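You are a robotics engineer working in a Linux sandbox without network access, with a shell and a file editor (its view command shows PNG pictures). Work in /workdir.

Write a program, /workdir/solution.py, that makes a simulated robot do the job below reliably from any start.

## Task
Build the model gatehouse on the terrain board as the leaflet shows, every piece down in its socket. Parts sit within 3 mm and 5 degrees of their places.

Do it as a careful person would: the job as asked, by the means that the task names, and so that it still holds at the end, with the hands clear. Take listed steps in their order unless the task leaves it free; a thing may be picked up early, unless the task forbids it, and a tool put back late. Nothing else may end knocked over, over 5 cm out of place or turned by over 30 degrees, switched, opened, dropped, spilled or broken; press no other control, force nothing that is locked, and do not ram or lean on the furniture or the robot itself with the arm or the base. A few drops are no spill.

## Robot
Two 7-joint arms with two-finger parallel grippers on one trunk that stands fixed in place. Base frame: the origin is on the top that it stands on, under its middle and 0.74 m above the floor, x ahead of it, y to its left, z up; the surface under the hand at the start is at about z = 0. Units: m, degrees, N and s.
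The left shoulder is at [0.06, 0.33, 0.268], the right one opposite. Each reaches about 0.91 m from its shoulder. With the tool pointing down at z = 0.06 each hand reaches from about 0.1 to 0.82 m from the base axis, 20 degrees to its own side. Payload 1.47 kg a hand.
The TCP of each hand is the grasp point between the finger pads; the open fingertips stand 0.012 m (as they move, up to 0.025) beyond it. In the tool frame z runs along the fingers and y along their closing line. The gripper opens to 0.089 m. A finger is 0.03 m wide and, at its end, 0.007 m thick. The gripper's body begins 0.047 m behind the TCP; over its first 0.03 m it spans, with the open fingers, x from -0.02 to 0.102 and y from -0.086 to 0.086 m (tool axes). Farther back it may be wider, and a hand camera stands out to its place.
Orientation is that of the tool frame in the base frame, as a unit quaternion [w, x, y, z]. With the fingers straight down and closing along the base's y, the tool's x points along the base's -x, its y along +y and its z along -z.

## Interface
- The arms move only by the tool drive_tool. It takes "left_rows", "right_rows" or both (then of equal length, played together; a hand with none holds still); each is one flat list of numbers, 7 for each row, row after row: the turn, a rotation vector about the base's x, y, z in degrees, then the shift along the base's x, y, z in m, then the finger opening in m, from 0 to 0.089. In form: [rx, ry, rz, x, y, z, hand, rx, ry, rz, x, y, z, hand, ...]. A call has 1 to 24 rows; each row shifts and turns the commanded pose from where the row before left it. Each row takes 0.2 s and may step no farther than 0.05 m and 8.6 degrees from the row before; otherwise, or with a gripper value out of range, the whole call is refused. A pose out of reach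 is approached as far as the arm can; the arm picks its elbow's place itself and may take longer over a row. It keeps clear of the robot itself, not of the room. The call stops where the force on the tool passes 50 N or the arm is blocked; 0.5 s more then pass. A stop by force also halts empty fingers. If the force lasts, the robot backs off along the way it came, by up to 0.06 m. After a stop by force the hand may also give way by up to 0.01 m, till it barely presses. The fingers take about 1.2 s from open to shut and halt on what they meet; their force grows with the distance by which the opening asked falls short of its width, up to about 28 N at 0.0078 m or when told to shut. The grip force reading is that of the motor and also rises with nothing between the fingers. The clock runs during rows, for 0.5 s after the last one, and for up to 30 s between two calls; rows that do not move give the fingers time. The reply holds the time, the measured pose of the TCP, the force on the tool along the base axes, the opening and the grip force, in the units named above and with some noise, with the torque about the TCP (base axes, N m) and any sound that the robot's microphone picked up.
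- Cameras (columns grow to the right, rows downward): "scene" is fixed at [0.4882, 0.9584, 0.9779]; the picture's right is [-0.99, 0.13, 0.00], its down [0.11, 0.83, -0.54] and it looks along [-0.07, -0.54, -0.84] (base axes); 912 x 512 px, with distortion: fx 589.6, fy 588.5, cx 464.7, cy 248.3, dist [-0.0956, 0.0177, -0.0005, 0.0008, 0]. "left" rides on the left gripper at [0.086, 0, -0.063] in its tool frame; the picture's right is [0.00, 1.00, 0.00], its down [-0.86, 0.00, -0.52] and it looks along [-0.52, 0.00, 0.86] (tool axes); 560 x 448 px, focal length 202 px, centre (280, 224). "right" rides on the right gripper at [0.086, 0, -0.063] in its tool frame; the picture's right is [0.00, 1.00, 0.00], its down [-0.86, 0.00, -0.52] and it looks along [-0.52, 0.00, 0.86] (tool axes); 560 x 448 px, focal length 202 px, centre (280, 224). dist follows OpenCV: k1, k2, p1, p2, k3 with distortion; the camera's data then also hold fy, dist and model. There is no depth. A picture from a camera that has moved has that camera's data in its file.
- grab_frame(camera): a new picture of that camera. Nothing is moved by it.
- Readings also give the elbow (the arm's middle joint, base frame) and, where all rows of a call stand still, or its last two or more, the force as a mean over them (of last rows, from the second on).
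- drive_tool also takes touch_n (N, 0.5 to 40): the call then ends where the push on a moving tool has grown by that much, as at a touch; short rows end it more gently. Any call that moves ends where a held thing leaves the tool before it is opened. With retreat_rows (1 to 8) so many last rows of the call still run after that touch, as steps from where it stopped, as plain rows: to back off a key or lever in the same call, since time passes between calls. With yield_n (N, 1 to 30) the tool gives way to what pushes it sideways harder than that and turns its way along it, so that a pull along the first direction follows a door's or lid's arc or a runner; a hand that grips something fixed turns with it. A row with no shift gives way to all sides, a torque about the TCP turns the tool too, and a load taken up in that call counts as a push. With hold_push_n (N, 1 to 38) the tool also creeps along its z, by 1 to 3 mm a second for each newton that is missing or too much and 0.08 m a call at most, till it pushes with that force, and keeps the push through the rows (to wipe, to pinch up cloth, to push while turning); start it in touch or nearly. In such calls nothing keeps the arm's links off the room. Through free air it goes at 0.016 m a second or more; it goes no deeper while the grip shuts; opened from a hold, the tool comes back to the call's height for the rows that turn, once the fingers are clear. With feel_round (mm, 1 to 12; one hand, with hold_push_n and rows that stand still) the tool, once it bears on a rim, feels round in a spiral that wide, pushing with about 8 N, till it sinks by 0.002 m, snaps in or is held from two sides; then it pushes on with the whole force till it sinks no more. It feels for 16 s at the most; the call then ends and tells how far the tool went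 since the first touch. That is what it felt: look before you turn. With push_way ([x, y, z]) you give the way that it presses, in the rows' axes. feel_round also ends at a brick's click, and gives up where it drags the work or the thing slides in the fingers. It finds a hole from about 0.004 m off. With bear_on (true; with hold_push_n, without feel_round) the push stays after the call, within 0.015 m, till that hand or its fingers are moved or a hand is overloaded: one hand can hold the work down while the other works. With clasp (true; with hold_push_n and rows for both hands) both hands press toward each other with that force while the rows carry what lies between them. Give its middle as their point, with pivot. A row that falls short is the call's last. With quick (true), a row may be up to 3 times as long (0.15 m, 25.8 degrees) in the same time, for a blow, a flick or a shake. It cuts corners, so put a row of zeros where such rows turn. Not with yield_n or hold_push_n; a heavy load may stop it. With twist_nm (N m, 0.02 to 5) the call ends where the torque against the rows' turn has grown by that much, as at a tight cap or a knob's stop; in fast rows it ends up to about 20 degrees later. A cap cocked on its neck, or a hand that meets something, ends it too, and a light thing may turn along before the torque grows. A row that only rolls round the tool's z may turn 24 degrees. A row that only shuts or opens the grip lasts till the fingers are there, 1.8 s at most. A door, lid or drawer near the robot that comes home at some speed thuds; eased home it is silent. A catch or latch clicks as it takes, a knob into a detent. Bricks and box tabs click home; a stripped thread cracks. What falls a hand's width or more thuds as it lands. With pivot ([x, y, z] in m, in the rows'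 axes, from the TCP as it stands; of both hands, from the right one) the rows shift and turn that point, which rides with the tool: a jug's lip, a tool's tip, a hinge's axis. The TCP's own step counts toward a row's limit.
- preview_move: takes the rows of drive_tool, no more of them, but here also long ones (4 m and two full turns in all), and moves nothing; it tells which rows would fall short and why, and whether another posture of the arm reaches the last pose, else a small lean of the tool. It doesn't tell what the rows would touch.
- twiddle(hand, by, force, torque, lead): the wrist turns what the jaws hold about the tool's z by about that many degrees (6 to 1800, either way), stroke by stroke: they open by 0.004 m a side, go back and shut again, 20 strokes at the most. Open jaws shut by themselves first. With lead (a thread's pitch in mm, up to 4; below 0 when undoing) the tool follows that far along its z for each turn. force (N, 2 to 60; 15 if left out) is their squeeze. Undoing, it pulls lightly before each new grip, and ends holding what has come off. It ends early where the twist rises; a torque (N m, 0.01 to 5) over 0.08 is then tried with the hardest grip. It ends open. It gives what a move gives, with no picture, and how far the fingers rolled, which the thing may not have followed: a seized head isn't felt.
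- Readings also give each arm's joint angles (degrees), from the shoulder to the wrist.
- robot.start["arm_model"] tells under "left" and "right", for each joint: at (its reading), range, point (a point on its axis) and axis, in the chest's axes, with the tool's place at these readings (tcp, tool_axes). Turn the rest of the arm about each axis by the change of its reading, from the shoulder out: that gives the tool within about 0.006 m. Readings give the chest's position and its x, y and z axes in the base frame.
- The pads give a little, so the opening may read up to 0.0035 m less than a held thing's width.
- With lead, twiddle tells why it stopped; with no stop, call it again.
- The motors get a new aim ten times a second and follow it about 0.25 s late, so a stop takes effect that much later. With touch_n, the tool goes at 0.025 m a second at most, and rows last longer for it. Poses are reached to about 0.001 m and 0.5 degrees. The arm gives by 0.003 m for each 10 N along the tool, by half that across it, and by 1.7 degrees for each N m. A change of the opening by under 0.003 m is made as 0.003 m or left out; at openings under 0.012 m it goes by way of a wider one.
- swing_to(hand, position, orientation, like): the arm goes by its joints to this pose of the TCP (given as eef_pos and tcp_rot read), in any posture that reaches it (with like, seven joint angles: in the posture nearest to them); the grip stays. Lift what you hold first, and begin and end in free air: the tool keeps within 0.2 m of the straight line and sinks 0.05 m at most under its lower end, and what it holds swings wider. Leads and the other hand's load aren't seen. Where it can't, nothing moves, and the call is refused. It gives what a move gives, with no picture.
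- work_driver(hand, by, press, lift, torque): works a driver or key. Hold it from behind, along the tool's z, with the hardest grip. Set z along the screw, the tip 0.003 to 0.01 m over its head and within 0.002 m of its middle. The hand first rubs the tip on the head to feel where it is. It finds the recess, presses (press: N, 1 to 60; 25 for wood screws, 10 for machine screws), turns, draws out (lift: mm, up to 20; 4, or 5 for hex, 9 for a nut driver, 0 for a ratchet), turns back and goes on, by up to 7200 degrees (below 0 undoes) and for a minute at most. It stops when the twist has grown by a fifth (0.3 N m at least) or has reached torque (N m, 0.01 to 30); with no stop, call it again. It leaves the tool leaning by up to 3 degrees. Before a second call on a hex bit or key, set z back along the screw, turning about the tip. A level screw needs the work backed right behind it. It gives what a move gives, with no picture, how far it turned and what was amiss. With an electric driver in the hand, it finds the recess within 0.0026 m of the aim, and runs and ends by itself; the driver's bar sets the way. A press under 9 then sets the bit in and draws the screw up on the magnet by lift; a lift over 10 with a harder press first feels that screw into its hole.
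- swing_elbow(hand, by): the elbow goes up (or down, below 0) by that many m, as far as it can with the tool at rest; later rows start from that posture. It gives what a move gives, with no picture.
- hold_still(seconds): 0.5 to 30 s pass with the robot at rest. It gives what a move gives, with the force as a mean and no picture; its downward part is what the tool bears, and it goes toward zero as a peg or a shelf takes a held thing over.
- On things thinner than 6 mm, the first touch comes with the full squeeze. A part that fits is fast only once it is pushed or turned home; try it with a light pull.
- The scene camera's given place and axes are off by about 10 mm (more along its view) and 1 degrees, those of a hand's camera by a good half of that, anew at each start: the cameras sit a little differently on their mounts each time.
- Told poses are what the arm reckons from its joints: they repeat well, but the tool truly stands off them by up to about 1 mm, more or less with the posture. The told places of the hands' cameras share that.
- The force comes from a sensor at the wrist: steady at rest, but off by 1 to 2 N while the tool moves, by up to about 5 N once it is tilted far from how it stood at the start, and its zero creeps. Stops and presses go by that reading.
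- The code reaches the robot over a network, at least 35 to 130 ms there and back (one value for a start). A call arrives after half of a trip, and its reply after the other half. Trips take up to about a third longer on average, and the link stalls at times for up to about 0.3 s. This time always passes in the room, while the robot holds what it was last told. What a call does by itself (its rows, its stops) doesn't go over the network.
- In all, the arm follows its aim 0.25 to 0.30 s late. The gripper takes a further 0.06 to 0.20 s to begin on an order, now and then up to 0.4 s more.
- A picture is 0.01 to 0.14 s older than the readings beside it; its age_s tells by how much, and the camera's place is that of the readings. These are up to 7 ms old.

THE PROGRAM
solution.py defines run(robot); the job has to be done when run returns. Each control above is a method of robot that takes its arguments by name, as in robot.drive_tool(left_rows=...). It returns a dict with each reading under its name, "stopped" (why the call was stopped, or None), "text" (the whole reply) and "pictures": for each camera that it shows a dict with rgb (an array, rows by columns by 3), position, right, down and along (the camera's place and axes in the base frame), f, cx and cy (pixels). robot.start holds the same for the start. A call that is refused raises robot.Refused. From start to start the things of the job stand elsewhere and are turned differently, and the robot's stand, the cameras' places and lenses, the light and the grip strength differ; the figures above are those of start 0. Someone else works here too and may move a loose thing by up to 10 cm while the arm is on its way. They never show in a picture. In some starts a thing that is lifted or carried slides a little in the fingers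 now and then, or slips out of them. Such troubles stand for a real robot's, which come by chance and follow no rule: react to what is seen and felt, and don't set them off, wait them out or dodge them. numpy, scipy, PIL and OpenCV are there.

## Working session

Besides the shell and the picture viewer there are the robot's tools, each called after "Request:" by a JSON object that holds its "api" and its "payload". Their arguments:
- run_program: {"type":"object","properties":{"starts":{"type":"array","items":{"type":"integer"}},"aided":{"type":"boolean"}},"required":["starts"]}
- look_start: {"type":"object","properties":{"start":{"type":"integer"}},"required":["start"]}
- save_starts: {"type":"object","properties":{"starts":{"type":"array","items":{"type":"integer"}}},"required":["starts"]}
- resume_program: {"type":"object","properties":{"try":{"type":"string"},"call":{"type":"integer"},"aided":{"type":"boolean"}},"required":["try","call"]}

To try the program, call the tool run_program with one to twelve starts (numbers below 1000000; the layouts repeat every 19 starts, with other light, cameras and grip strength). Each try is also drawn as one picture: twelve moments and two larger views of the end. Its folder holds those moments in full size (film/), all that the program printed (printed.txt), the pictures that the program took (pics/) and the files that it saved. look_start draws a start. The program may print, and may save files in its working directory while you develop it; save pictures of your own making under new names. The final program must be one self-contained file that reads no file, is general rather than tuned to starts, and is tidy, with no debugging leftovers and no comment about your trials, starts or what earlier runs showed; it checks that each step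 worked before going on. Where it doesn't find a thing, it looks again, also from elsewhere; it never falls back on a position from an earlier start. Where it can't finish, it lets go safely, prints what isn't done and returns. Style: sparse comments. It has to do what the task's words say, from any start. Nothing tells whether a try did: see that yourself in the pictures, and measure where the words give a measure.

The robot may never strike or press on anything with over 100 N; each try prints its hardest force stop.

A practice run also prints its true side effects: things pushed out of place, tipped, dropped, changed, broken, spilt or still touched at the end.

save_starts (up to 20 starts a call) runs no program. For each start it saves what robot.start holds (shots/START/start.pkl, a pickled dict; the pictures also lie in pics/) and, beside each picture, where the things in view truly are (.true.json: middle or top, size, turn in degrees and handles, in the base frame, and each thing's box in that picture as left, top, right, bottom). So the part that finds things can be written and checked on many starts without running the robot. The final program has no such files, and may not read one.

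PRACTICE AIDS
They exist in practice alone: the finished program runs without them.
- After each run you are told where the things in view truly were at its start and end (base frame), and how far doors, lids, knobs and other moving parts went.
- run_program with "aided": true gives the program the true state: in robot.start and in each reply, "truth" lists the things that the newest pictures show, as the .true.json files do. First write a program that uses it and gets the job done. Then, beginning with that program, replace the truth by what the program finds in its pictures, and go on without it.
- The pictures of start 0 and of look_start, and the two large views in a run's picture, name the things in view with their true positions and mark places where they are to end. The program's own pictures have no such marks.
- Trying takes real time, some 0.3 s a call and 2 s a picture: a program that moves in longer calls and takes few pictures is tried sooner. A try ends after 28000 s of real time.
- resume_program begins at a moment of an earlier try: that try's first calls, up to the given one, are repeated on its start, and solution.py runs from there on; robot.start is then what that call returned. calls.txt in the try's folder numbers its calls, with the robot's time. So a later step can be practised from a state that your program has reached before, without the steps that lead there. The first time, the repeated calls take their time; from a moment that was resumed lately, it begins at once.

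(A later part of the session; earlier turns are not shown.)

View /workdir/v/b.png

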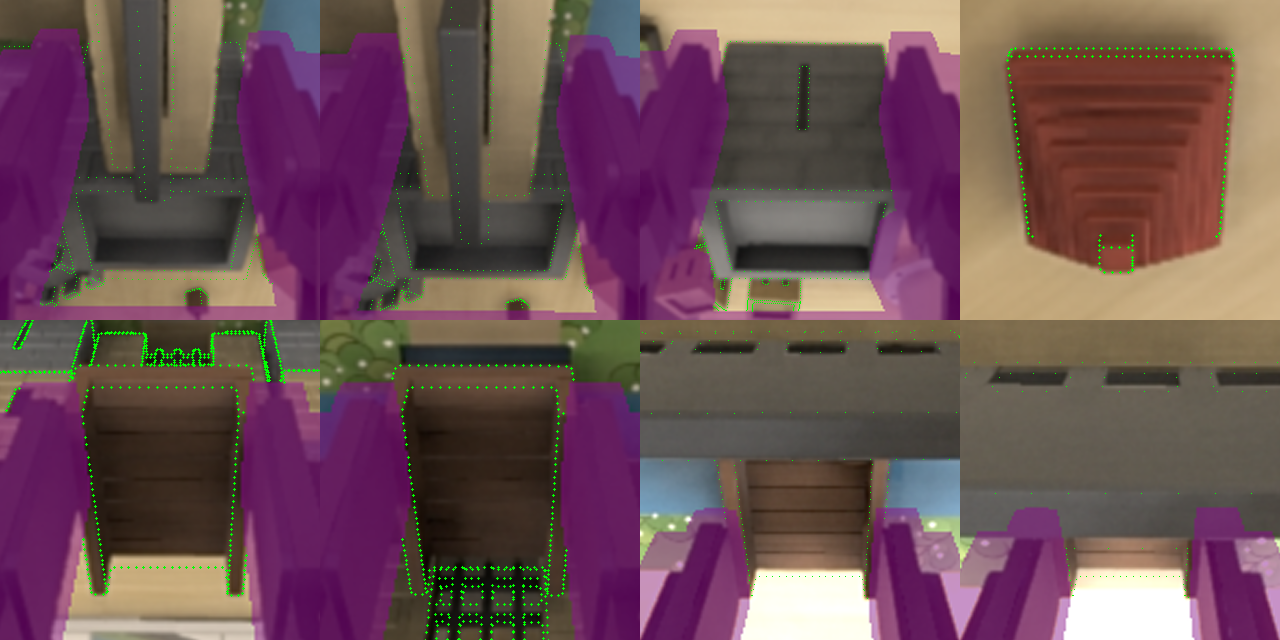

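```bash
cd /workdir && wc -l src/*.py && cat src/a_head.py src/b_arm.py src/c_kit.py
```

```text
  157 src/a_head.py
  122 src/b_arm.py
  158 src/c_kit.py
  246 src/d_vision.py
  156 src/e_motion.py
  450 src/f_survey.py
  144 src/g_plan.py
  253 src/h_build.py
 1686 total
"""Builds the model gatehouse: looks the table over, then picks, places and checks piece by piece."""
import itertools
from collections import Counter, namedtuple
from contextlib import suppress
from functools import cached_property, lru_cache

import cv2
import numpy as np
from scipy import ndimage
from scipy.optimize import least_squares
from scipy.sparse.csgraph import dijkstra
from scipy.spatial import ConvexHull
from scipy.spatial.transform import Rotation

HANDS = ('left', 'right')
OTHER = {'left': 'right', 'right': 'left'}
MM = 0.001
DEG = np.pi / 180
UP = np.array([0.0, 0.0, 1.0])
TOOL_DOWN = np.diag([-1.0, 1.0, -1.0])
WIDE_OPEN = 0.089


class Trouble(Exception):
    """A step did not go as planned."""


# ---------------------------------------------------------------- geometry

def rot(axis, angle):
    angle = np.asarray(angle, float)
    i, j = (axis + 1) % 3, (axis + 2) % 3
    R = np.zeros(angle.shape + (3, 3))
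    R[..., axis, axis] = 1
    R[..., i, i] = R[..., j, j] = np.cos(angle)
    R[..., j, i] = np.sin(angle)
    R[..., i, j] = -R[..., j, i]
    return R


def pose(p=(0, 0, 0), R=np.eye(3)):
    p, R = np.asarray(p, float), np.asarray(R, float)
    T = np.zeros(np.broadcast_shapes(p.shape[:-1], R.shape[:-2]) + (4, 4))
    T[..., :3, :3], T[..., :3, 3], T[..., 3, 3] = R, p, 1
    return T


def inverse(T):
    return np.linalg.inv(T)


def apply(T, points):
    return points @ T[:3, :3].T + T[:3, 3]


def raised(T, by):
    return pose((0, 0, by)) @ T


def backed(T, by):
    return T @ pose((0, 0, -by))


def twist(step):
    return pose(step[3:], Rotation.from_rotvec(step[:3]).as_matrix())


def turn_between(A, B):
    return Rotation.from_matrix(B[..., :3, :3] @ np.swapaxes(A[..., :3, :3], -1, -2)).as_rotvec()


def apart(A, B):
    return length(A[:3, 3] - B[:3, 3]), length(turn_between(A, B))


def between(A, B, share):
    return pose(A[:3, 3] + share * (B - A)[:3, 3], Rotation.from_rotvec(share * turn_between(A, B)).as_matrix() @ A[:3, :3])


def level(T):
    """The pose with its tilt taken out."""
    return pose(T[:3, 3], rot(2, np.arctan2(T[1, 0] - T[0, 1], T[0, 0] + T[1, 1])))


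def wrap(angle):
    return (angle + np.pi) % (2 * np.pi) - np.pi


def length(v):
    return np.sqrt(np.einsum('...i,...i', v, v))


def unit(v):
    return v / np.maximum(length(v), 1e-12)[..., None]


def grid(xs, ys, z=0.0):
    return np.stack(np.broadcast_arrays(*np.meshgrid(xs, ys, indexing='ij'), z), -1)


def outside(offset, half):
    """Signed distance from a box, given the offset from its middle."""
    out = np.abs(offset) - half
    return length(np.maximum(out, 0)) + np.minimum(out.max(-1), 0)


class Solid:
    """Boxes with rounded edges; a box of no size is a ball. The first axis of frames lists alternatives."""

    def __init__(self, frames, halves, pads=0.0):
        self.frames = frames if frames.ndim == 4 else frames[None]
        count = self.frames.shape[1]
        self.halves, self.pads = np.broadcast_to(halves, (count, 3)), np.broadcast_to(pads, count)

    @classmethod
    def boxes(cls, lo, hi, pad=0.0):
        lo, hi = np.atleast_2d(lo, hi)
        return cls(pose((lo + hi) / 2), np.abs(hi - lo) / 2, pad)

    @classmethod
    def rod(cls, a, b, radius):
        return cls(pose(np.linspace(a, b, int(length(np.subtract(a, b)) / radius) + 2)), 0.0, radius)

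    @classmethod
    def join(cls, solids):
        count, = np.broadcast_shapes(*(len(s.frames) for s in solids))
        return cls(np.concatenate([np.broadcast_to(s.frames, (count,) + s.frames.shape[1:]) for s in solids], 1),
                   np.vstack([s.halves for s in solids]), np.hstack([s.pads for s in solids]))

    def __add__(self, other):
        return Solid.join([self, other])

    def at(self, T):
        return Solid(T[..., None, :, :] @ self.frames, self.halves, self.pads)

    def gap(self, other, enough=0.03):
        """Least distance to the other solid for each alternative, never overrated and capped at enough."""
        count, = np.broadcast_shapes(len(self.frames), len(other.frames))
        here, there = self.frames[..., :3, 3], other.frames[..., :3, 3]
        square = (here ** 2).sum(-1)[:, :, None] + (there ** 2).sum(-1)[:, None] - 2 * here @ there.swapaxes(1, 2)
        span = (length(self.halves) + self.pads)[:, None] + length(other.halves) + other.pads + enough
        n, i, j = np.nonzero(square < span ** 2)
        A, B = self.frames[n % len(self.frames), i], other.frames[n % len(other.frames), j]
        a, b, pads, way = self.halves[i], other.halves[j], self.pads[i] + other.pads[j], B[:, :3, 3] - A[:, :3, 3]
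        in_a, in_b = (np.einsum('nk,nkl->nl', way, F[:, :3, :3]) for F in (A, B))
        gap = np.maximum(outside(in_a, a) - length(b), outside(in_b, b) - length(a))
        k = np.flatnonzero((gap - pads < enough) & a.any(1) & b.any(1))
        R = A[k, :3, :3].swapaxes(1, 2) @ B[k, :3, :3]
        own, theirs = np.broadcast_to(np.eye(3), R.shape), R.swapaxes(1, 2)
        axes = unit(np.hstack([own, theirs, np.cross(own[:, :, None], theirs[:, None]).reshape(-1, 9, 3) + 1e-9]))
        split = np.abs(axes @ in_a[k, :, None]) - np.abs(axes) @ a[k, :, None] - np.abs(axes @ R) @ b[k, :, None]
        gap[k] = np.maximum(gap[k], split.max(1)[:, 0])
        least = np.full(count, enough)
        np.minimum.at(least, n, gap - pads)
        return least


# ---------------------------------------------------------------- the robot's body

SHOULDER = {'left': np.array([0.06, 0.33, 0.268]), 'right': np.array([0.06, -0.33, 0.268])}
JOINT_SIGN = {'left': np.array([-1, 1, -1, 1, -1, 1, -1]), 'right': np.ones(7)}
LIMITS = np.radians([[-172, -113, -172, 35, -172, -92, -172], [172, 115, 172, 176, 172, 175, 172]])
UPPER = np.array([0.0525, 0, 0.293])
FORE = np.array([-0.0775, 0, 0.3425])
WRIST = np.array([-0.076, 0, 0.247])
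CAMERA = np.array([0.086, 0, -0.063])

# Rods of the left arm, link by link: two ends and a radius in mm. The right arm mirrors them.
RODS = [[((0, 0, 0), (0, -50, 0), 53)],
        [((0, -80, 0), (0, -80, 110), 46), ((0, -40, 110), (0, 0, 110), 50), ((0, 0, 150), (0, 0, 190), 47)],
        [((10, 0, 220), (52, 0, 293), 48)],
        [((0, 35, 0), (0, 70, 0), 46), ((-25, 70, 25), (-77, 70, 70), 43), ((-77, 35, 70), (-77, 0, 70), 45),
         ((-77, 0, 110), (-77, 0, 160), 43)],
        [((0, 0, -160), (0, 70, -90), 30), ((0, 70, -60), (0, 60, 0), 33)],
        [((0, 35, 0), (0, 0, 0), 42), ((-38, 0, 0), (-76, 0, 0), 43), ((-76, 0, 40), (-76, 0, 70), 41)]]
LINKS = {hand: [Solid.join([Solid.rod(np.multiply(a, flip) * MM, np.multiply(b, flip) * MM, r * MM) for a, b, r in link])
                for link in RODS] for hand, flip in zip(HANDS, ((1, 1, 1), (1, -1, 1)))}
STANDS = {hand: (Solid.rod((0, 0, -0.24), (0, 0, -0.04), 0.051)
                 + Solid.boxes(np.array([-0.1, -0.025, -0.268]), np.array([0, 0.025, -0.2]))
                 + Solid.rod((0, 0, -0.275), (0, 0, -0.27), 0.064)).at(pose(SHOULDER[hand])) for hand in HANDS}
MAST = (Solid.rod((0, 0, 0), (0, 0, 0.01), 0.055) + Solid.rod((0, 0, 0.05), (-0.18, 0, 0.9), 0.03)
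        + Solid.boxes(np.array([[-0.115, -0.025, 0.06], [-0.25, -0.1, 0.82]]),
                      np.array([[0.065, 0.025, 0.11], [-0.03, 0.1, 1.0]])))
PALM = Solid.boxes(np.array([[-28, -54, -75], [-38, -54, -178], [-58, -17, -118]]) * MM,
                   np.array([[28, 54, -45], [38, 54, -75], [-34, 17, -82]]) * MM)
CAMERA_BODY = Solid.boxes(np.array([[70, -15, -100], [34, -10, -128]]) * MM,
                          np.array([[112, 15, -56], [90, 10, -88]]) * MM)
FINGER = Solid.boxes(np.array([[-15, 0, -9], [-15, 0, -45], [-13, 0, -78], [-13, 20, -82]]) * MM,
                     np.array([[15, 7, 0], [15, 14, -9], [13, 28, -40], [13, 50, -52]]) * MM)


def tip_reach(opening):
    return np.sqrt(0.05 ** 2 - (opening / 2 - 0.0105) ** 2) - 0.0248


def fingers(opening):
    one = FINGER.at(pose(np.stack([0 * opening, opening / 2, tip_reach(opening)], -1)))
    return one + one.at(pose(R=rot(2, np.pi)))


def gripper(opening):
    return Solid.join([PALM, CAMERA_BODY, fingers(opening)])


def link_frames(hand, q):
    offsets = (SHOULDER[hand], (0, 0, 0), (0, 0, 0), UPPER, FORE, (0, 0, 0), WRIST)
    frames, T = [], np.eye(4)
    for i, offset in enumerate(offsets):
        T = T @ pose(offset, rot(1 if i % 2 else 2, q[..., i] + (np.pi if i == 6 else 0)))
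        frames.append(T)
    return frames


def link_solids(hand, frames):
    return [link.at(T) for link, T in zip(LINKS[hand], frames)]


def postures(hand, T):
    """Joint solutions for a tool pose, swept over the last joint."""
    R, reach = T[:3, :3], T[:3, 3] - SHOULDER[hand]
    side = R.T @ np.cross(UP, reach)
    q7 = np.tile(wrap(np.arctan2(side[0], side[1]) + np.arange(0, 360, 5) * DEG), 2)
    branch = np.repeat([1, -1], len(q7) // 2)
    R6 = R @ rot(2, -q7 - np.pi)
    wrist = reach - R6 @ WRIST
    a, b = length(UPPER), length(FORE)
    bend = ((wrist ** 2).sum(1) - a * a - b * b) / (2 * a * b)
    q4 = np.arccos(np.clip(bend, -1, 1)) + np.arctan2(UPPER[0], UPPER[2]) - np.arctan2(FORE[0], FORE[2])
    local, wrist, y6 = unit(FORE + rot(1, -q4) @ UPPER), unit(wrist), R6[..., 1]
    along = (wrist * y6).sum(1)
    u = unit(y6 - along[:, None] * wrist)
    lean = -local[:, 2] * along / (local[:, 0] * np.sqrt(np.maximum(1 - along ** 2, 0)) + 1e-12)
    across = branch * np.sqrt(np.maximum(1 - lean ** 2, 0))
    z4 = local[:, 2:] * wrist + local[:, :1] * (lean[:, None] * u + across[:, None] * np.cross(wrist, u))
    x4 = unit(wrist - local[:, 2:] * z4) * np.sign(local[:, :1])
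    R4 = np.stack([x4, np.cross(z4, x4), z4], -1)
    R3, Rw = R4 @ rot(1, -q4), R4.swapaxes(1, 2) @ R6
    q = np.stack([np.arctan2(R3[:, 1, 2], R3[:, 0, 2]), np.arccos(np.clip(R3[:, 2, 2], -1, 1)),
                  np.arctan2(R3[:, 2, 1], -R3[:, 2, 0]), q4, np.arctan2(-Rw[:, 0, 1], Rw[:, 1, 1]),
                  np.arctan2(-Rw[:, 2, 0], Rw[:, 2, 2]), q7], 1)[(np.abs(bend) < 1) & (np.abs(lean) <= 1)]
    q = np.vstack([q, wrap(q * [1, -1, 1, 1, 1, 1, 1] + [np.pi, 0, np.pi, 0, 0, 0, 0])])
    return q[within_limits(q)]


def within_limits(q):
    return ((q > LIMITS[0]) & (q < LIMITS[1])).all(-1)


def follow(hand, q, T):
    """Where the postures q end up when the tool is led to T, and which of them get there."""
    for _ in range(7):
        frames = link_frames(hand, q)
        tool = frames[-1]
        miss = np.hstack([T[..., :3, 3] - tool[:, :3, 3], turn_between(tool, T)])
        arrived = length(miss) < 0.5 * MM
        if arrived.all():
            break
        axes = np.stack([F[:, :3, 1 if i % 2 else 2] for i, F in enumerate(frames)], 1)
        levers = np.stack([tool[:, :3, 3] - F[:, :3, 3] for F in frames], 1)
        J = np.concatenate([np.cross(axes, levers), axes], 2)
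        step = (J @ np.linalg.solve(J.swapaxes(1, 2) @ J + 1e-5 * np.eye(6), miss[..., None]))[..., 0]
        q = q + step / np.maximum(np.abs(step).max(1, keepdims=True) / 0.3, 1)
    return q, arrived & within_limits(q)


def strain(q):
    """Zero for an arm with its elbow up and all joints well within their range."""
    room = np.minimum(q - LIMITS[0], LIMITS[1] - q) / (18 * DEG)
    return (0.6 * q[..., 2] ** 2 + 0.6 * q[..., 4] ** 2 + (np.maximum(1 - room, 0) ** 2).sum(-1)
            + 0.5 * np.maximum(1 - np.abs(q[..., 5]) / (20 * DEG), 0))


def arm_gap(hand, frames, tool, world):
    """Clearance of the links from the world, and of the forearm and the tool from the arm's own root."""
    links = link_solids(hand, frames)
    root = Solid.join([STANDS[hand]] + links[:2])
    return np.minimum(Solid.join(links).gap(world), Solid.join(links[4:] + [tool]).gap(root, 0.036) - 0.006)


# ---------------------------------------------------------------- the kit (sizes in mm)

def box(sx, sy, z0, z1, colour, x=0, y=0):
    return [(x - sx / 2, y - sy / 2, z0, x + sx / 2, y + sy / 2, z1, colour)]


def foot(sx, sy, top, colour, x=0, chamfer=1.2):
    return box(sx - 2 * chamfer, sy - 2 * chamfer, 0, chamfer, colour, x) + box(sx, sy, chamfer, top, colour, x)


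def pierced(boxes, holes):
    """The boxes with upright holes (width, depth, x, y) cut through them."""
    for sx, sy, x, y in holes:
        rest = []
        for x0, y0, z0, x1, y1, z1, colour in boxes:
            a, b = np.clip([x - sx / 2, x + sx / 2], x0, x1)
            c, d = np.clip([y - sy / 2, y + sy / 2], y0, y1)
            around = [(x0, y0, a, y1), (b, y0, x1, y1), (a, y0, b, c), (a, d, b, y1)]
            rest += [(p, q, z0, r, s, z1, colour) for p, q, r, s in (around if a < b and c < d else [(x0, y0, x1, y1)])
                     if p < r and q < s]
        boxes = rest
    return boxes


class Shape:
    """A thing made of boxes that stands on z = 0 and looks the same in so many turns about z."""

    def __init__(self, name, solid, paint=(), turns=2, faint=()):
        self.name, self.faint = name, len(faint)
        solid = [*faint, *solid]
        self.turns = pose(R=rot(2, np.arange(turns) * 2 * np.pi / turns))
        boxes = list(solid) + list(paint)
        self.lo, self.hi = (np.array([b[k:k + 3] for b in boxes], float) * MM for k in (0, 3))
        self.colours = np.array([list(COLOURS).index(b[6]) for b in boxes])
        self.body_colours = np.unique(self.colours[:len(solid)])
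        lo, hi = self.lo[:len(solid)], self.hi[:len(solid)]
        self.solid, self.bounds = Solid.boxes(lo, hi), Solid.boxes(lo.min(0), hi.max(0))
        self.size, self.middle = hi.max(0) - lo.min(0), (lo.min(0) + hi.max(0)) / 2
        self.radius = length(self.size) / 2
        self.corners = np.array([c for ends in zip(lo, hi) for c in itertools.product(*zip(*ends))])
        share = (hi - lo).prod(1) / (hi - lo).prod(1).sum()
        self.balance = share @ (lo + hi) / 2
        random = np.random.default_rng(0)
        k = random.choice(len(lo), 200 if self.radius > 0.1 else 60, p=share)
        self.inner = lo[k] + (hi - lo)[k] * random.uniform(0.07, 0.93, (len(k), 3))

    @cached_property
    def edges(self):
        """Points along the outer edges, shuffled, and the edges' directions there."""
        points, axes, eye = [], [], np.eye(3)
        for (lo, hi), axis in itertools.product(zip(self.lo[self.faint:], self.hi[self.faint:]), range(3)):
            count = round((hi - lo)[axis] / max(2 * MM, self.radius / 50))
            spans = list(zip(lo, hi))
            spans[axis] = lo[axis] + (np.arange(count) + 0.5) / max(count, 1) * (hi - lo)[axis]
            points += itertools.product(*spans)
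            axes += [axis] * (4 * count)
        points, axes = np.array(points), np.array(axes)
        beside = [points + (a * eye[axes - 1] + b * eye[axes - 2]) * 0.04 * MM for a in (-1, 1) for b in (-1, 1)]
        filled = sum(((p[:, None] >= self.lo) & (p[:, None] <= self.hi)).all(2).any(1) for p in beside)
        sharp = np.random.default_rng(0).permutation(np.flatnonzero(filled == 1))
        return points[sharp], eye[axes[sharp]]

    @cached_property
    def rests(self):
        """The ways it can lie on a flat top, upright first, each with its middle over the origin."""
        hull, downs = ConvexHull(self.corners), [-UP]
        for *down, offset in hull.equations[np.argsort(-hull.equations[:, :3] @ self.balance - hull.equations[:, 3])]:
            below = self.balance - np.multiply(down, np.dot(down, self.balance) + offset)
            ring = np.cross(down, np.vstack([np.eye(3), -np.eye(3)])) * 1.5 * MM
            steady = ((below + ring) @ hull.equations[:, :3].T + hull.equations[:, 3]).max() < 1e-6
            if steady and (self.turns[:, :3, :3] @ down @ np.transpose(downs)).max() < np.cos(12 * DEG):
                downs.append(np.array(down))
        tips = [pose(R=Rotation.align_vectors([-UP], [down])[0].as_matrix()) for down in downs]
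        return [pose((*-apply(T, self.middle)[:2], -apply(T, self.corners)[:, 2].min())) @ T for T in tips]

    def cast(self, origin, rays):
        """How far along each ray it is first hit, and on which box."""
        scale = (1 / np.where(np.abs(rays) < 1e-9, 1e-9, rays)).T.astype(np.float32)
        a, b = (scale[:, :, None] * (ends - origin).T[:, None].astype(np.float32) for ends in (self.lo, self.hi))
        enter, leave = np.minimum(a, b).max(0), np.maximum(a, b).min(0)
        enter[(enter > leave) | (enter < 0)] = np.inf
        return enter.min(1), enter.argmin(1)


class Thing:
    def __init__(self, shape, T):
        self.shape, self.T = shape, T

    @property
    def middle(self):
        return apply(self.T, self.shape.middle)

    @property
    def bounds(self):
        return self.shape.bounds.at(self.T)

    def off(self, T):
        """Distance and angle from a pose, whichever way round it stands."""
        return min((apart(self.T, T @ turn) for turn in self.shape.turns), key=lambda off: off[1])


def storey(colour, top, windows):
    solid = (foot(40, 40, 7, colour) + box(52, 52, 7, top - 7, colour)
             + pierced(box(52, 52, top - 7, top, colour), [(41.2, 41.2, 0, 0)]))
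    paint = [b for at, wide, z0, z1 in windows
             for b in box(wide, 52.3, z0, z1, 'black', x=at) + box(52.3, wide, z0, z1, 'black', y=at)]
    return Shape(f'{colour} storey', solid, paint, turns=4)


# Brightness, redness and yellowness (logarithms, against the table top), each with its spread.
COLOURS = {'wood': ((-0.05, 0, 0), (0.3, 0.05, 0.09)), 'beige': ((-0.28, 0.015, 0.02), (0.37, 0.045, 0.08)),
           'grey': ((-0.52, -0.14, -0.3), (0.4, 0.04, 0.07)), 'red': ((-0.85, 0.62, -0.14), (0.4, 0.13, 0.11)),
           'brown': ((-0.9, 0.17, 0.02), (0.36, 0.055, 0.14)), 'tan': ((-0.68, 0.14, 0.06), (0.36, 0.05, 0.11)),
           'yellow': ((-0.45, 0.08, 0.58), (0.4, 0.08, 0.22)), 'blue': ((-0.45, -0.44, -0.53), (0.4, 0.16, 0.16)),
           'black': ((-1.28, -0.06, -0.18), (0.4, 0.08, 0.14)), 'green': ((-0.48, -0.35, 0.18), (0.4, 0.1, 0.2)),
           'sand': ((-0.22, -0.01, -0.06), (0.32, 0.05, 0.09)), 'white': ((0.05, -0.16, -0.29), (0.35, 0.06, 0.09))}

GREY = storey('grey', 57, [(0, 3, 18, 41)])
BEIGE = storey('beige', 47, [(-10, 6.5, 17.5, 33), (10, 6.5, 17.5, 33)])
BATTLEMENT = Shape('battlement', foot(40, 40, 7, 'grey') + box(57, 57, 7, 10, 'grey')
                   + pierced(box(57, 57, 10, 20, 'grey'), [(15.2, 15.2, 0, 0)])
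                   + pierced(box(57, 57, 20, 29, 'grey'), [(47, 47, 0, 0), (10.5, 57, -11.25, 0), (10.5, 57, 11.25, 0),
                                                           (57, 10.5, 0, -11.25), (57, 10.5, 0, 11.25)]), turns=4)
ROOF = Shape('roof', foot(40, 40, 7, 'red') + box(57, 57, 7, 13, 'red') + box(7, 7, 53, 58, 'red'), turns=4,
             faint=[b for i in range(8) for b in box(51.5 - 5.55 * i, 51.5 - 5.55 * i, 13 + 5 * i, 18 + 5 * i, 'red')])
WALL = Shape('curtain wall', foot(16, 74, 46, 'grey')
             + [b for y in (-31.5, -10.5, 10.5, 31.5) for b in box(16, 11, 46, 54, 'grey', y=y)])
ARCH = Shape('gate arch', pierced(box(78, 22, 47, 69, 'beige'), [(41.2, 5.2, 0, 0)])
             + [b for s in (-1, 1) for b in box(22.8, 22, 7, 47, 'beige', x=27.6 * s) + foot(14, 16, 7, 'beige', x=30 * s)])
PORTCULLIS = Shape('portcullis', box(40, 4, 66, 80, 'black') + [b for i in range(5) for b in box(3, 4, 0, 66, 'black', x=9.25 * (i - 2))]
                   + [b for z in range(4, 60, 11) for b in box(40, 4, z, z + 3, 'black')])
BANNER = Shape('banner', foot(14, 14, 14, 'brown') + box(3.5, 3.5, 14, 78, 'brown') + box(26, 5, 38, 70, 'yellow')
               + box(29.5, 5, 70, 73, 'brown'), box(7.5, 5.3, 38, 70, 'blue'))
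CHEST = Shape('chest', foot(34, 22, 22, 'brown', chamfer=2) + box(32.4, 20, 22, 27.3, 'brown'),
              [b for x in (-11, 0, 11) for b in box(2.5, 22.3, 9, 22, 'yellow', x=x) + box(2.5, 20.3, 22, 27.6, 'yellow', x=x)])
BRIDGE = Shape('bridge', foot(40, 64, 9, 'brown') + box(4, 64, 9, 17, 'brown', x=-18) + box(4, 64, 9, 17, 'brown', x=18))
BLOCK = Shape('slotted block', box(60, 40, 0, 4, 'tan') + pierced(box(60, 40, 4, 24, 'tan'), [(42, 5, 0, 0)]))
IN_BLOCK = pose((0, 0, 4 * MM))
LEAFLET = Shape('leaflet', box(420, 1, 0, 292, 'white'), turns=1)
LEAFLET_LEAN = pose((0, -0.0965, 0), rot(0, -25 * DEG))
LEAFLET_STAND = Solid.boxes(np.array([-0.21, 0, 0]), np.array([0.21, 0.1, 0.265])).at(inverse(LEAFLET_LEAN))

BOARD_TOP = 22
SOCKETS = [(35.2, 23.2, 0, 65), (41.2, 65.2, 0, -62)] + [
    socket for s in (-1, 1) for socket in ((17.2, 75.2, 68 * s, 58), (41.2, 41.2, 68 * s, -10), (15.2, 17.2, 30 * s, -10))]
BOARD = Shape('board', box(254, 214, 0, 14, 'black') + pierced(box(250, 210, 14, BOARD_TOP, 'green'), SOCKETS),
              box(41.2, 65.2, 14, 14.1, 'blue', y=-62)
              + pierced(box(250, 34, 22, 22.1, 'blue', y=-63) + box(100, 96.5, 22, 22.1, 'sand', y=48.25)
                        + box(36, 105, 22, 22.1, 'sand', y=-52.5), SOCKETS), turns=1)

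# The leaflet's steps: each piece, its place on the board (seen from the moat) and how deep it goes in.
Step = namedtuple('Step', 'shape place depth')
STEPS = [Step(shape, pose(np.array(place) * MM), depth * MM) for shape, place, depth in [
    (CHEST, (0, 65, 14), 8), (WALL, (-68, 58, 14), 8), (WALL, (68, 58, 14), 8),
    (ARCH, (0, -10, 14), 8), (PORTCULLIS, (0, -10, 22), 61),
    (GREY, (-68, -10, 14), 8), (GREY, (68, -10, 14), 8), (BEIGE, (-68, -10, 64), 7), (BEIGE, (68, -10, 64), 7),
    (BATTLEMENT, (-68, -10, 104), 7), (BEIGE, (68, -10, 104), 7),
    (BANNER, (-68, -10, 114), 10), (ROOF, (68, -10, 144), 7), (BRIDGE, (0, -62, 14), 8)]]
```

```bash
cd /workdir && cat src/d_vision.py
```

```text
# ---------------------------------------------------------------- seeing

TABLE_RGB = np.array([180.0, 150.0, 104.0])
DIRECTIONS = 8
BALL = unit(np.array([p for p in itertools.product((-1.0, 0, 1), repeat=3) if any(p)]))


def tint(rgb):
    r, g, b = np.moveaxis(np.log(rgb + 6.0) - np.log(TABLE_RGB + 6), -1, 0)
    return np.stack([(r + g + b) / 3, r - g, g - b], -1)


def likeness_table():
    tints = tint(np.stack(np.meshgrid(*[np.arange(2, 256, 4)] * 3, indexing='ij'), -1).reshape(-1, 3))
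    grain = 0.012 * np.exp(-tints[:, :1])
    miss = [(((tints - mean) / np.hypot(spread, grain)) ** 2).sum(1) for mean, spread in COLOURS.values()]
    return (1 / (1 + (np.array(miss) / 7) ** 3)).astype(np.float32)


LIKENESS = likeness_table()


def camera_pose(picture):
    axes = np.transpose([picture[k] for k in ('right', 'down', 'along')])
    return pose(picture['position'], Rotation.from_matrix(axes).as_matrix())


class Camera:
    def __init__(self):
        self.fix, self.slack = np.eye(4), 0.007
        self.wood = TABLE_RGB


class View:
    """One picture of a hand's camera, free of colour cast, with the robot masked out."""

    def __init__(self, picture, camera, tool, own, robot):
        self.camera, self.told, self.tool = camera, camera_pose(picture), tool
        self.focal, self.centre = picture['f'], np.array([picture['cx'], picture['cy']]) - 0.5
        rgb = picture['rgb']
        self.fingerless = self.mask(robot, rgb.shape[:2])
        self.free = self.fingerless & self.mask(own.at(tool), rgb.shape[:2])
        rgb = cv2.GaussianBlur(rgb.astype(np.float32), (0, 0), 0.6)
        pixels = rgb[self.free][::7]
        bright, red, yellow = tint(pixels).T
        wood = (bright > -0.7) & (np.abs(red) < 0.15) & (np.abs(yellow - 0.05) < 0.2)
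        if wood.sum() > 2000:
            camera.wood = np.median(pixels[wood], 0)
        self.rgb = rgb * (TABLE_RGB / camera.wood).astype(np.float32)
        self.codes = (np.clip(self.rgb, 0, 255).astype(np.int32) >> 2) @ np.array([4096, 64, 1], np.int32)

    @property
    def T(self):
        return self.told @ self.camera.fix

    def mask(self, robot, size):
        free = np.full(size, 255, np.uint8)
        for F, half, pad in zip(inverse(self.T) @ robot.frames[0], robot.halves, robot.pads):
            points = apply(F, np.sign(BALL) * half + BALL * pad * 1.1)
            if points[:, 2].max() > 0.01:
                uv = points[:, :2] / np.maximum(points[:, 2:], 0.01) * self.focal + self.centre
                cv2.fillConvexPoly(free, cv2.convexHull(uv.round().astype(np.int32)), 0)
        free[[0, -1]] = free[:, [0, -1]] = 0
        return cv2.erode(free, np.ones((5, 5))) > 0

    def project(self, points):
        T = self.T
        seen = (points - T[:3, 3]) @ T[:3, :3]
        return np.where(seen[..., 2:] > 0.01, seen[..., :2] / np.maximum(seen[..., 2:], 0.01) * self.focal + self.centre, -9)

    def pixel(self, points):
        """Row and column of each point; those out of the picture land on its masked rim."""
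        uv = np.clip(self.project(points) + 0.5, 0, np.subtract(self.free.shape[::-1], 1)).astype(np.int32)
        return uv[..., 1], uv[..., 0]

    def shows(self, points, things=()):
        pixel, eye = self.pixel(points), self.T[:3, 3]
        before_fingers = (apply(inverse(self.tool), points)[..., [0, 2]] > (0.016, -0.038)).all(-1)
        seen = np.where(before_fingers, self.fingerless[pixel], self.free[pixel])
        rays = points - eye
        for thing in things:
            k = np.flatnonzero(seen & (length(np.cross(unit(rays), thing.middle - eye)) < thing.shape.radius))
            if len(k):
                hit = thing.shape.cast(apply(inverse(thing.T), eye), rays[k] @ thing.T[:3, :3])[0]
                seen[k] = hit > 1 - 0.5 * MM / length(rays[k])
        return seen

    def like(self, colour):
        return LIKENESS[list(COLOURS).index(colour)][self.codes]

    def normals(self, points, tangents):
        along = unit(self.project(points + tangents * 1e-4) - self.project(points))
        return along[:, ::-1] * [-1, 1]

    @cached_property
    def edge_maps(self):
        """For each direction, how clear an edge across it runs near each pixel."""
        level = cv2.blur(self.rgb.mean(2), (5, 5)) + 25
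        gx, gy = (cv2.Sobel(self.rgb, -1, *d) / (8 * level[..., None]) for d in ((1, 0), (0, 1)))
        a, b = (cv2.GaussianBlur(m.mean(2), (0, 0), 0.7) for m in (gx * gx - gy * gy, 2 * gx * gy))
        power = np.hypot(a, b) + 1e-9
        maps = []
        for angle in np.arange(DIRECTIONS) * 2 * np.pi / DIRECTIONS:
            aligned = np.maximum(a * np.cos(angle) + b * np.sin(angle), 0) / power
            clear = cv2.GaussianBlur((power / (power + 0.025 ** 2) * aligned ** 3).astype(np.float32), (0, 0), 0.8)
            maps.append(np.where(self.free, clear * 255, 60).astype(np.uint8))
        return np.array(maps)

    @cached_property
    def clutter(self):
        """How unlike the bare table each pixel is, by its colour or by the edges round it."""
        edges = cv2.GaussianBlur(np.where(self.free, self.edge_maps.max(0), 0).astype(np.float32), (0, 0), 3) / 255
        return np.maximum(1 - self.like('wood'), np.clip(4 * edges - 0.4, 0, 1))

    def nearest_edges(self, uv, normals, reach):
        """Offset along each normal to the clearest edge within reach pixels, and its contrast."""
        steps = np.arange(-reach - 1.5, reach + 1.6, 0.5)
        line = uv[:, None] + steps[:, None] * normals[:, None]
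        profile = sum(cv2.remap(self.rgb, (line + side * normals[:, None, ::-1] * [-1, 1]).astype(np.float32), None,
                                cv2.INTER_CUBIC, borderMode=cv2.BORDER_REPLICATE) for side in (-1, 0, 1)) / 3
        slope = length(profile[:, 2:] - profile[:, :-2]) / (1.7 * (profile.mean((1, 2))[:, None] + 25))
        before, at, after, steps = slope[:, :-2], slope[:, 1:-1], slope[:, 2:], steps[2:-2]
        worth = np.sqrt(at) * ((at > before) & (at >= after)) * np.exp(-(steps / reach) ** 2)
        k = np.arange(len(uv)), worth.argmax(1)
        fraction = (before[k] - after[k]) / np.minimum(2 * (before[k] - 2 * at[k] + after[k]), -1e-9)
        return steps[k[1]] + 0.5 * np.clip(fraction, -1, 1), np.where(worth[k] > 0, at[k], 0)


def visible_edges(view, thing, others=(), limit=None):
    points, tangents = (a[:limit] for a in thing.shape.edges)
    points, tangents = apply(thing.T, points), tangents @ thing.T[:3, :3].T
    seen = view.shows(points, [thing, *others])
    seen &= np.abs((unit(points - view.T[:3, 3]) * tangents).sum(1)) < 0.97
    return points[seen], tangents[seen]


def visible_faces(view, thing):
    eye = apply(inverse(thing.T), view.T[:3, 3])
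    rays = thing.shape.inner - eye
    hit, k = thing.shape.cast(eye, rays)
    return apply(thing.T, eye + rays * np.minimum(hit, 1)[:, None]), thing.shape.colours[k]


def best_views(views, point, things=(), count=4):
    """The nearest views that show the surroundings of a point."""
    probes = point + BALL * [0.025, 0.025, 0.005]
    views = sorted(views, key=lambda view: length(view.T[:3, 3] - point))
    return list(itertools.islice((view for view in views if view.shows(probes, things).mean() > 0.7), count))


def search(shape, starts, offsets, views):
    """Tries each start pose at each offset; gives the best pose of each start, the likeliest first."""
    found = []
    for T in starts:
        thing, score = Thing(shape, T), np.zeros(len(offsets))
        for view in views:
            points, tangents = visible_edges(view, thing, limit=450 if shape.radius > 0.1 else 150)
            if len(points):
                normals = view.normals(points, tangents)
                way = np.round(np.arctan2(normals[:, 1], normals[:, 0]) / np.pi * DIRECTIONS).astype(int) % DIRECTIONS
                score += view.edge_maps[(way, *view.pixel(points + offsets[:, None]))].mean(1) / 255
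            points, colours = visible_faces(view, thing)
            pixel = view.pixel(points + offsets[:, None])
            score += 0.7 * np.where(view.free[pixel], LIKENESS[colours, view.codes[pixel]], 0.3).mean(1)
        found.append((score.max() / len(views), pose(offsets[score.argmax()]) @ T))
    return sorted(found, key=lambda f: -f[0])


def spun(rest, point, span=2 * np.pi, step=10 * DEG):
    return pose(point, rot(2, np.arange(0, span - 1e-6, step))) @ rest


def patch(span, step):
    steps = np.arange(-span, span + 1e-6, step)
    return grid(steps, steps).reshape(-1, 3)


def cube(span, step):
    return (patch(span, step)[:, None] + np.outer(np.arange(-span, span + 1e-6, step), UP)).reshape(-1, 3)


def align(things, views, others, pivot, spread, reaches=(5, 3, 2, 1.5)):
    """The motion that lays the things' edges on those in the views.

    spread is how far they may be off: degrees about and mm along the axes of the pivot."""
    spread = np.multiply(spread, [DEG] * 3 + [MM] * 3)
    edges = [[np.vstack(a) for a in zip(*(visible_edges(view, t, [o for o in (*things, *others) if o is not t])
                                          for t in things))] for view in views]
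    total = np.zeros(6)
    for reach in reaches:
        motion, rows = pivot @ twist(total) @ inverse(pivot), [np.zeros((0, 8))]
        for view, (points, tangents) in zip(views, edges):
            if len(points):
                points = apply(motion, points)
                uv, normals = view.project(points), view.normals(points, tangents @ motion[:3, :3].T)
                offset, contrast = view.nearest_edges(uv, normals, reach)
                pull = np.stack([((view.project(points + axis * 1e-5) - uv) * normals).sum(1) * 1e5
                                 for axis in pivot[:3, :3].T], 1)
                rows.append(np.column_stack([np.cross(apply(inverse(pivot), points), pull), pull, offset,
                                             contrast ** 2 / (contrast ** 2 + 0.03 ** 2)]))
        rows = np.vstack(rows)
        J, offset, trust, step = rows[:, :6] * spread, rows[:, 6], rows[:, 7], np.zeros(6)
        for tolerance in reach * np.array([1, 0.6, 0.4, 0.3, 0.3]):
            weight = trust / (1 + ((offset - J @ step) / tolerance) ** 2) ** 2 / tolerance ** 2 / 8
            step = np.linalg.solve((J.T * weight) @ J + np.eye(6), (J.T * weight) @ offset - total / (spread + 1e-12))
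        total += step * spread
    return pivot @ twist(total) @ inverse(pivot)


def settle(thing, views, others, spread=(0, 0, 10, 8, 8, 0), reaches=(5, 3, 2, 1.5)):
    """The thing where the views show it, by default shifted and turned on its level."""
    return Thing(thing.shape, align([thing], views, others, pose(thing.middle), spread, reaches) @ thing.T)


def evidence(thing, views, others=()):
    """How well the views bear a thing out, from 0 to 1, by its edges and its colours."""
    edge, colour = [np.zeros(12)], [np.zeros(2)]
    for view in views:
        points, tangents = visible_edges(view, thing, others)
        if len(points):
            offset, contrast = view.nearest_edges(view.project(points), view.normals(points, tangents), 2)
            pixel = view.focal / length(thing.middle - view.T[:3, 3]) * MM
            edge.append(contrast ** 2 / (contrast ** 2 + 0.02 ** 2) / (1 + (offset / np.hypot(0.7, 0.6 * pixel)) ** 4))
        points, colours = visible_faces(view, thing)
        colour.append(LIKENESS[colours, view.codes[view.pixel(points)]][view.shows(points, others)])
    return np.hstack(edge).mean(), np.hstack(colour).mean()


def peaks(heat, spacing, floor, count):
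    """Cells that top their surroundings, the highest first."""
    tops = np.argwhere((heat == ndimage.maximum_filter(heat, spacing)) & (heat > floor))
    return [tuple(cell) for cell in tops[np.argsort(-heat[tuple(tops.T)])][:count]]


def on_plane(views, cells, measure, things=(), reach=1.3):
    """Mean of a measure of each view over the cells, nearer views counting more, and the weight behind it."""
    total, weight = np.zeros(cells.shape[:-1]), np.zeros(cells.shape[:-1])
    for view in views:
        distance = length(cells - view.T[:3, 3])
        near = distance < reach
        share = view.shows(cells[near], things) * (view.focal / distance[near] / 600) ** 2
        total[near] += share * measure(view)[view.pixel(cells[near])]
        weight[near] += share
    return total / (weight + 1e-9), weight
```

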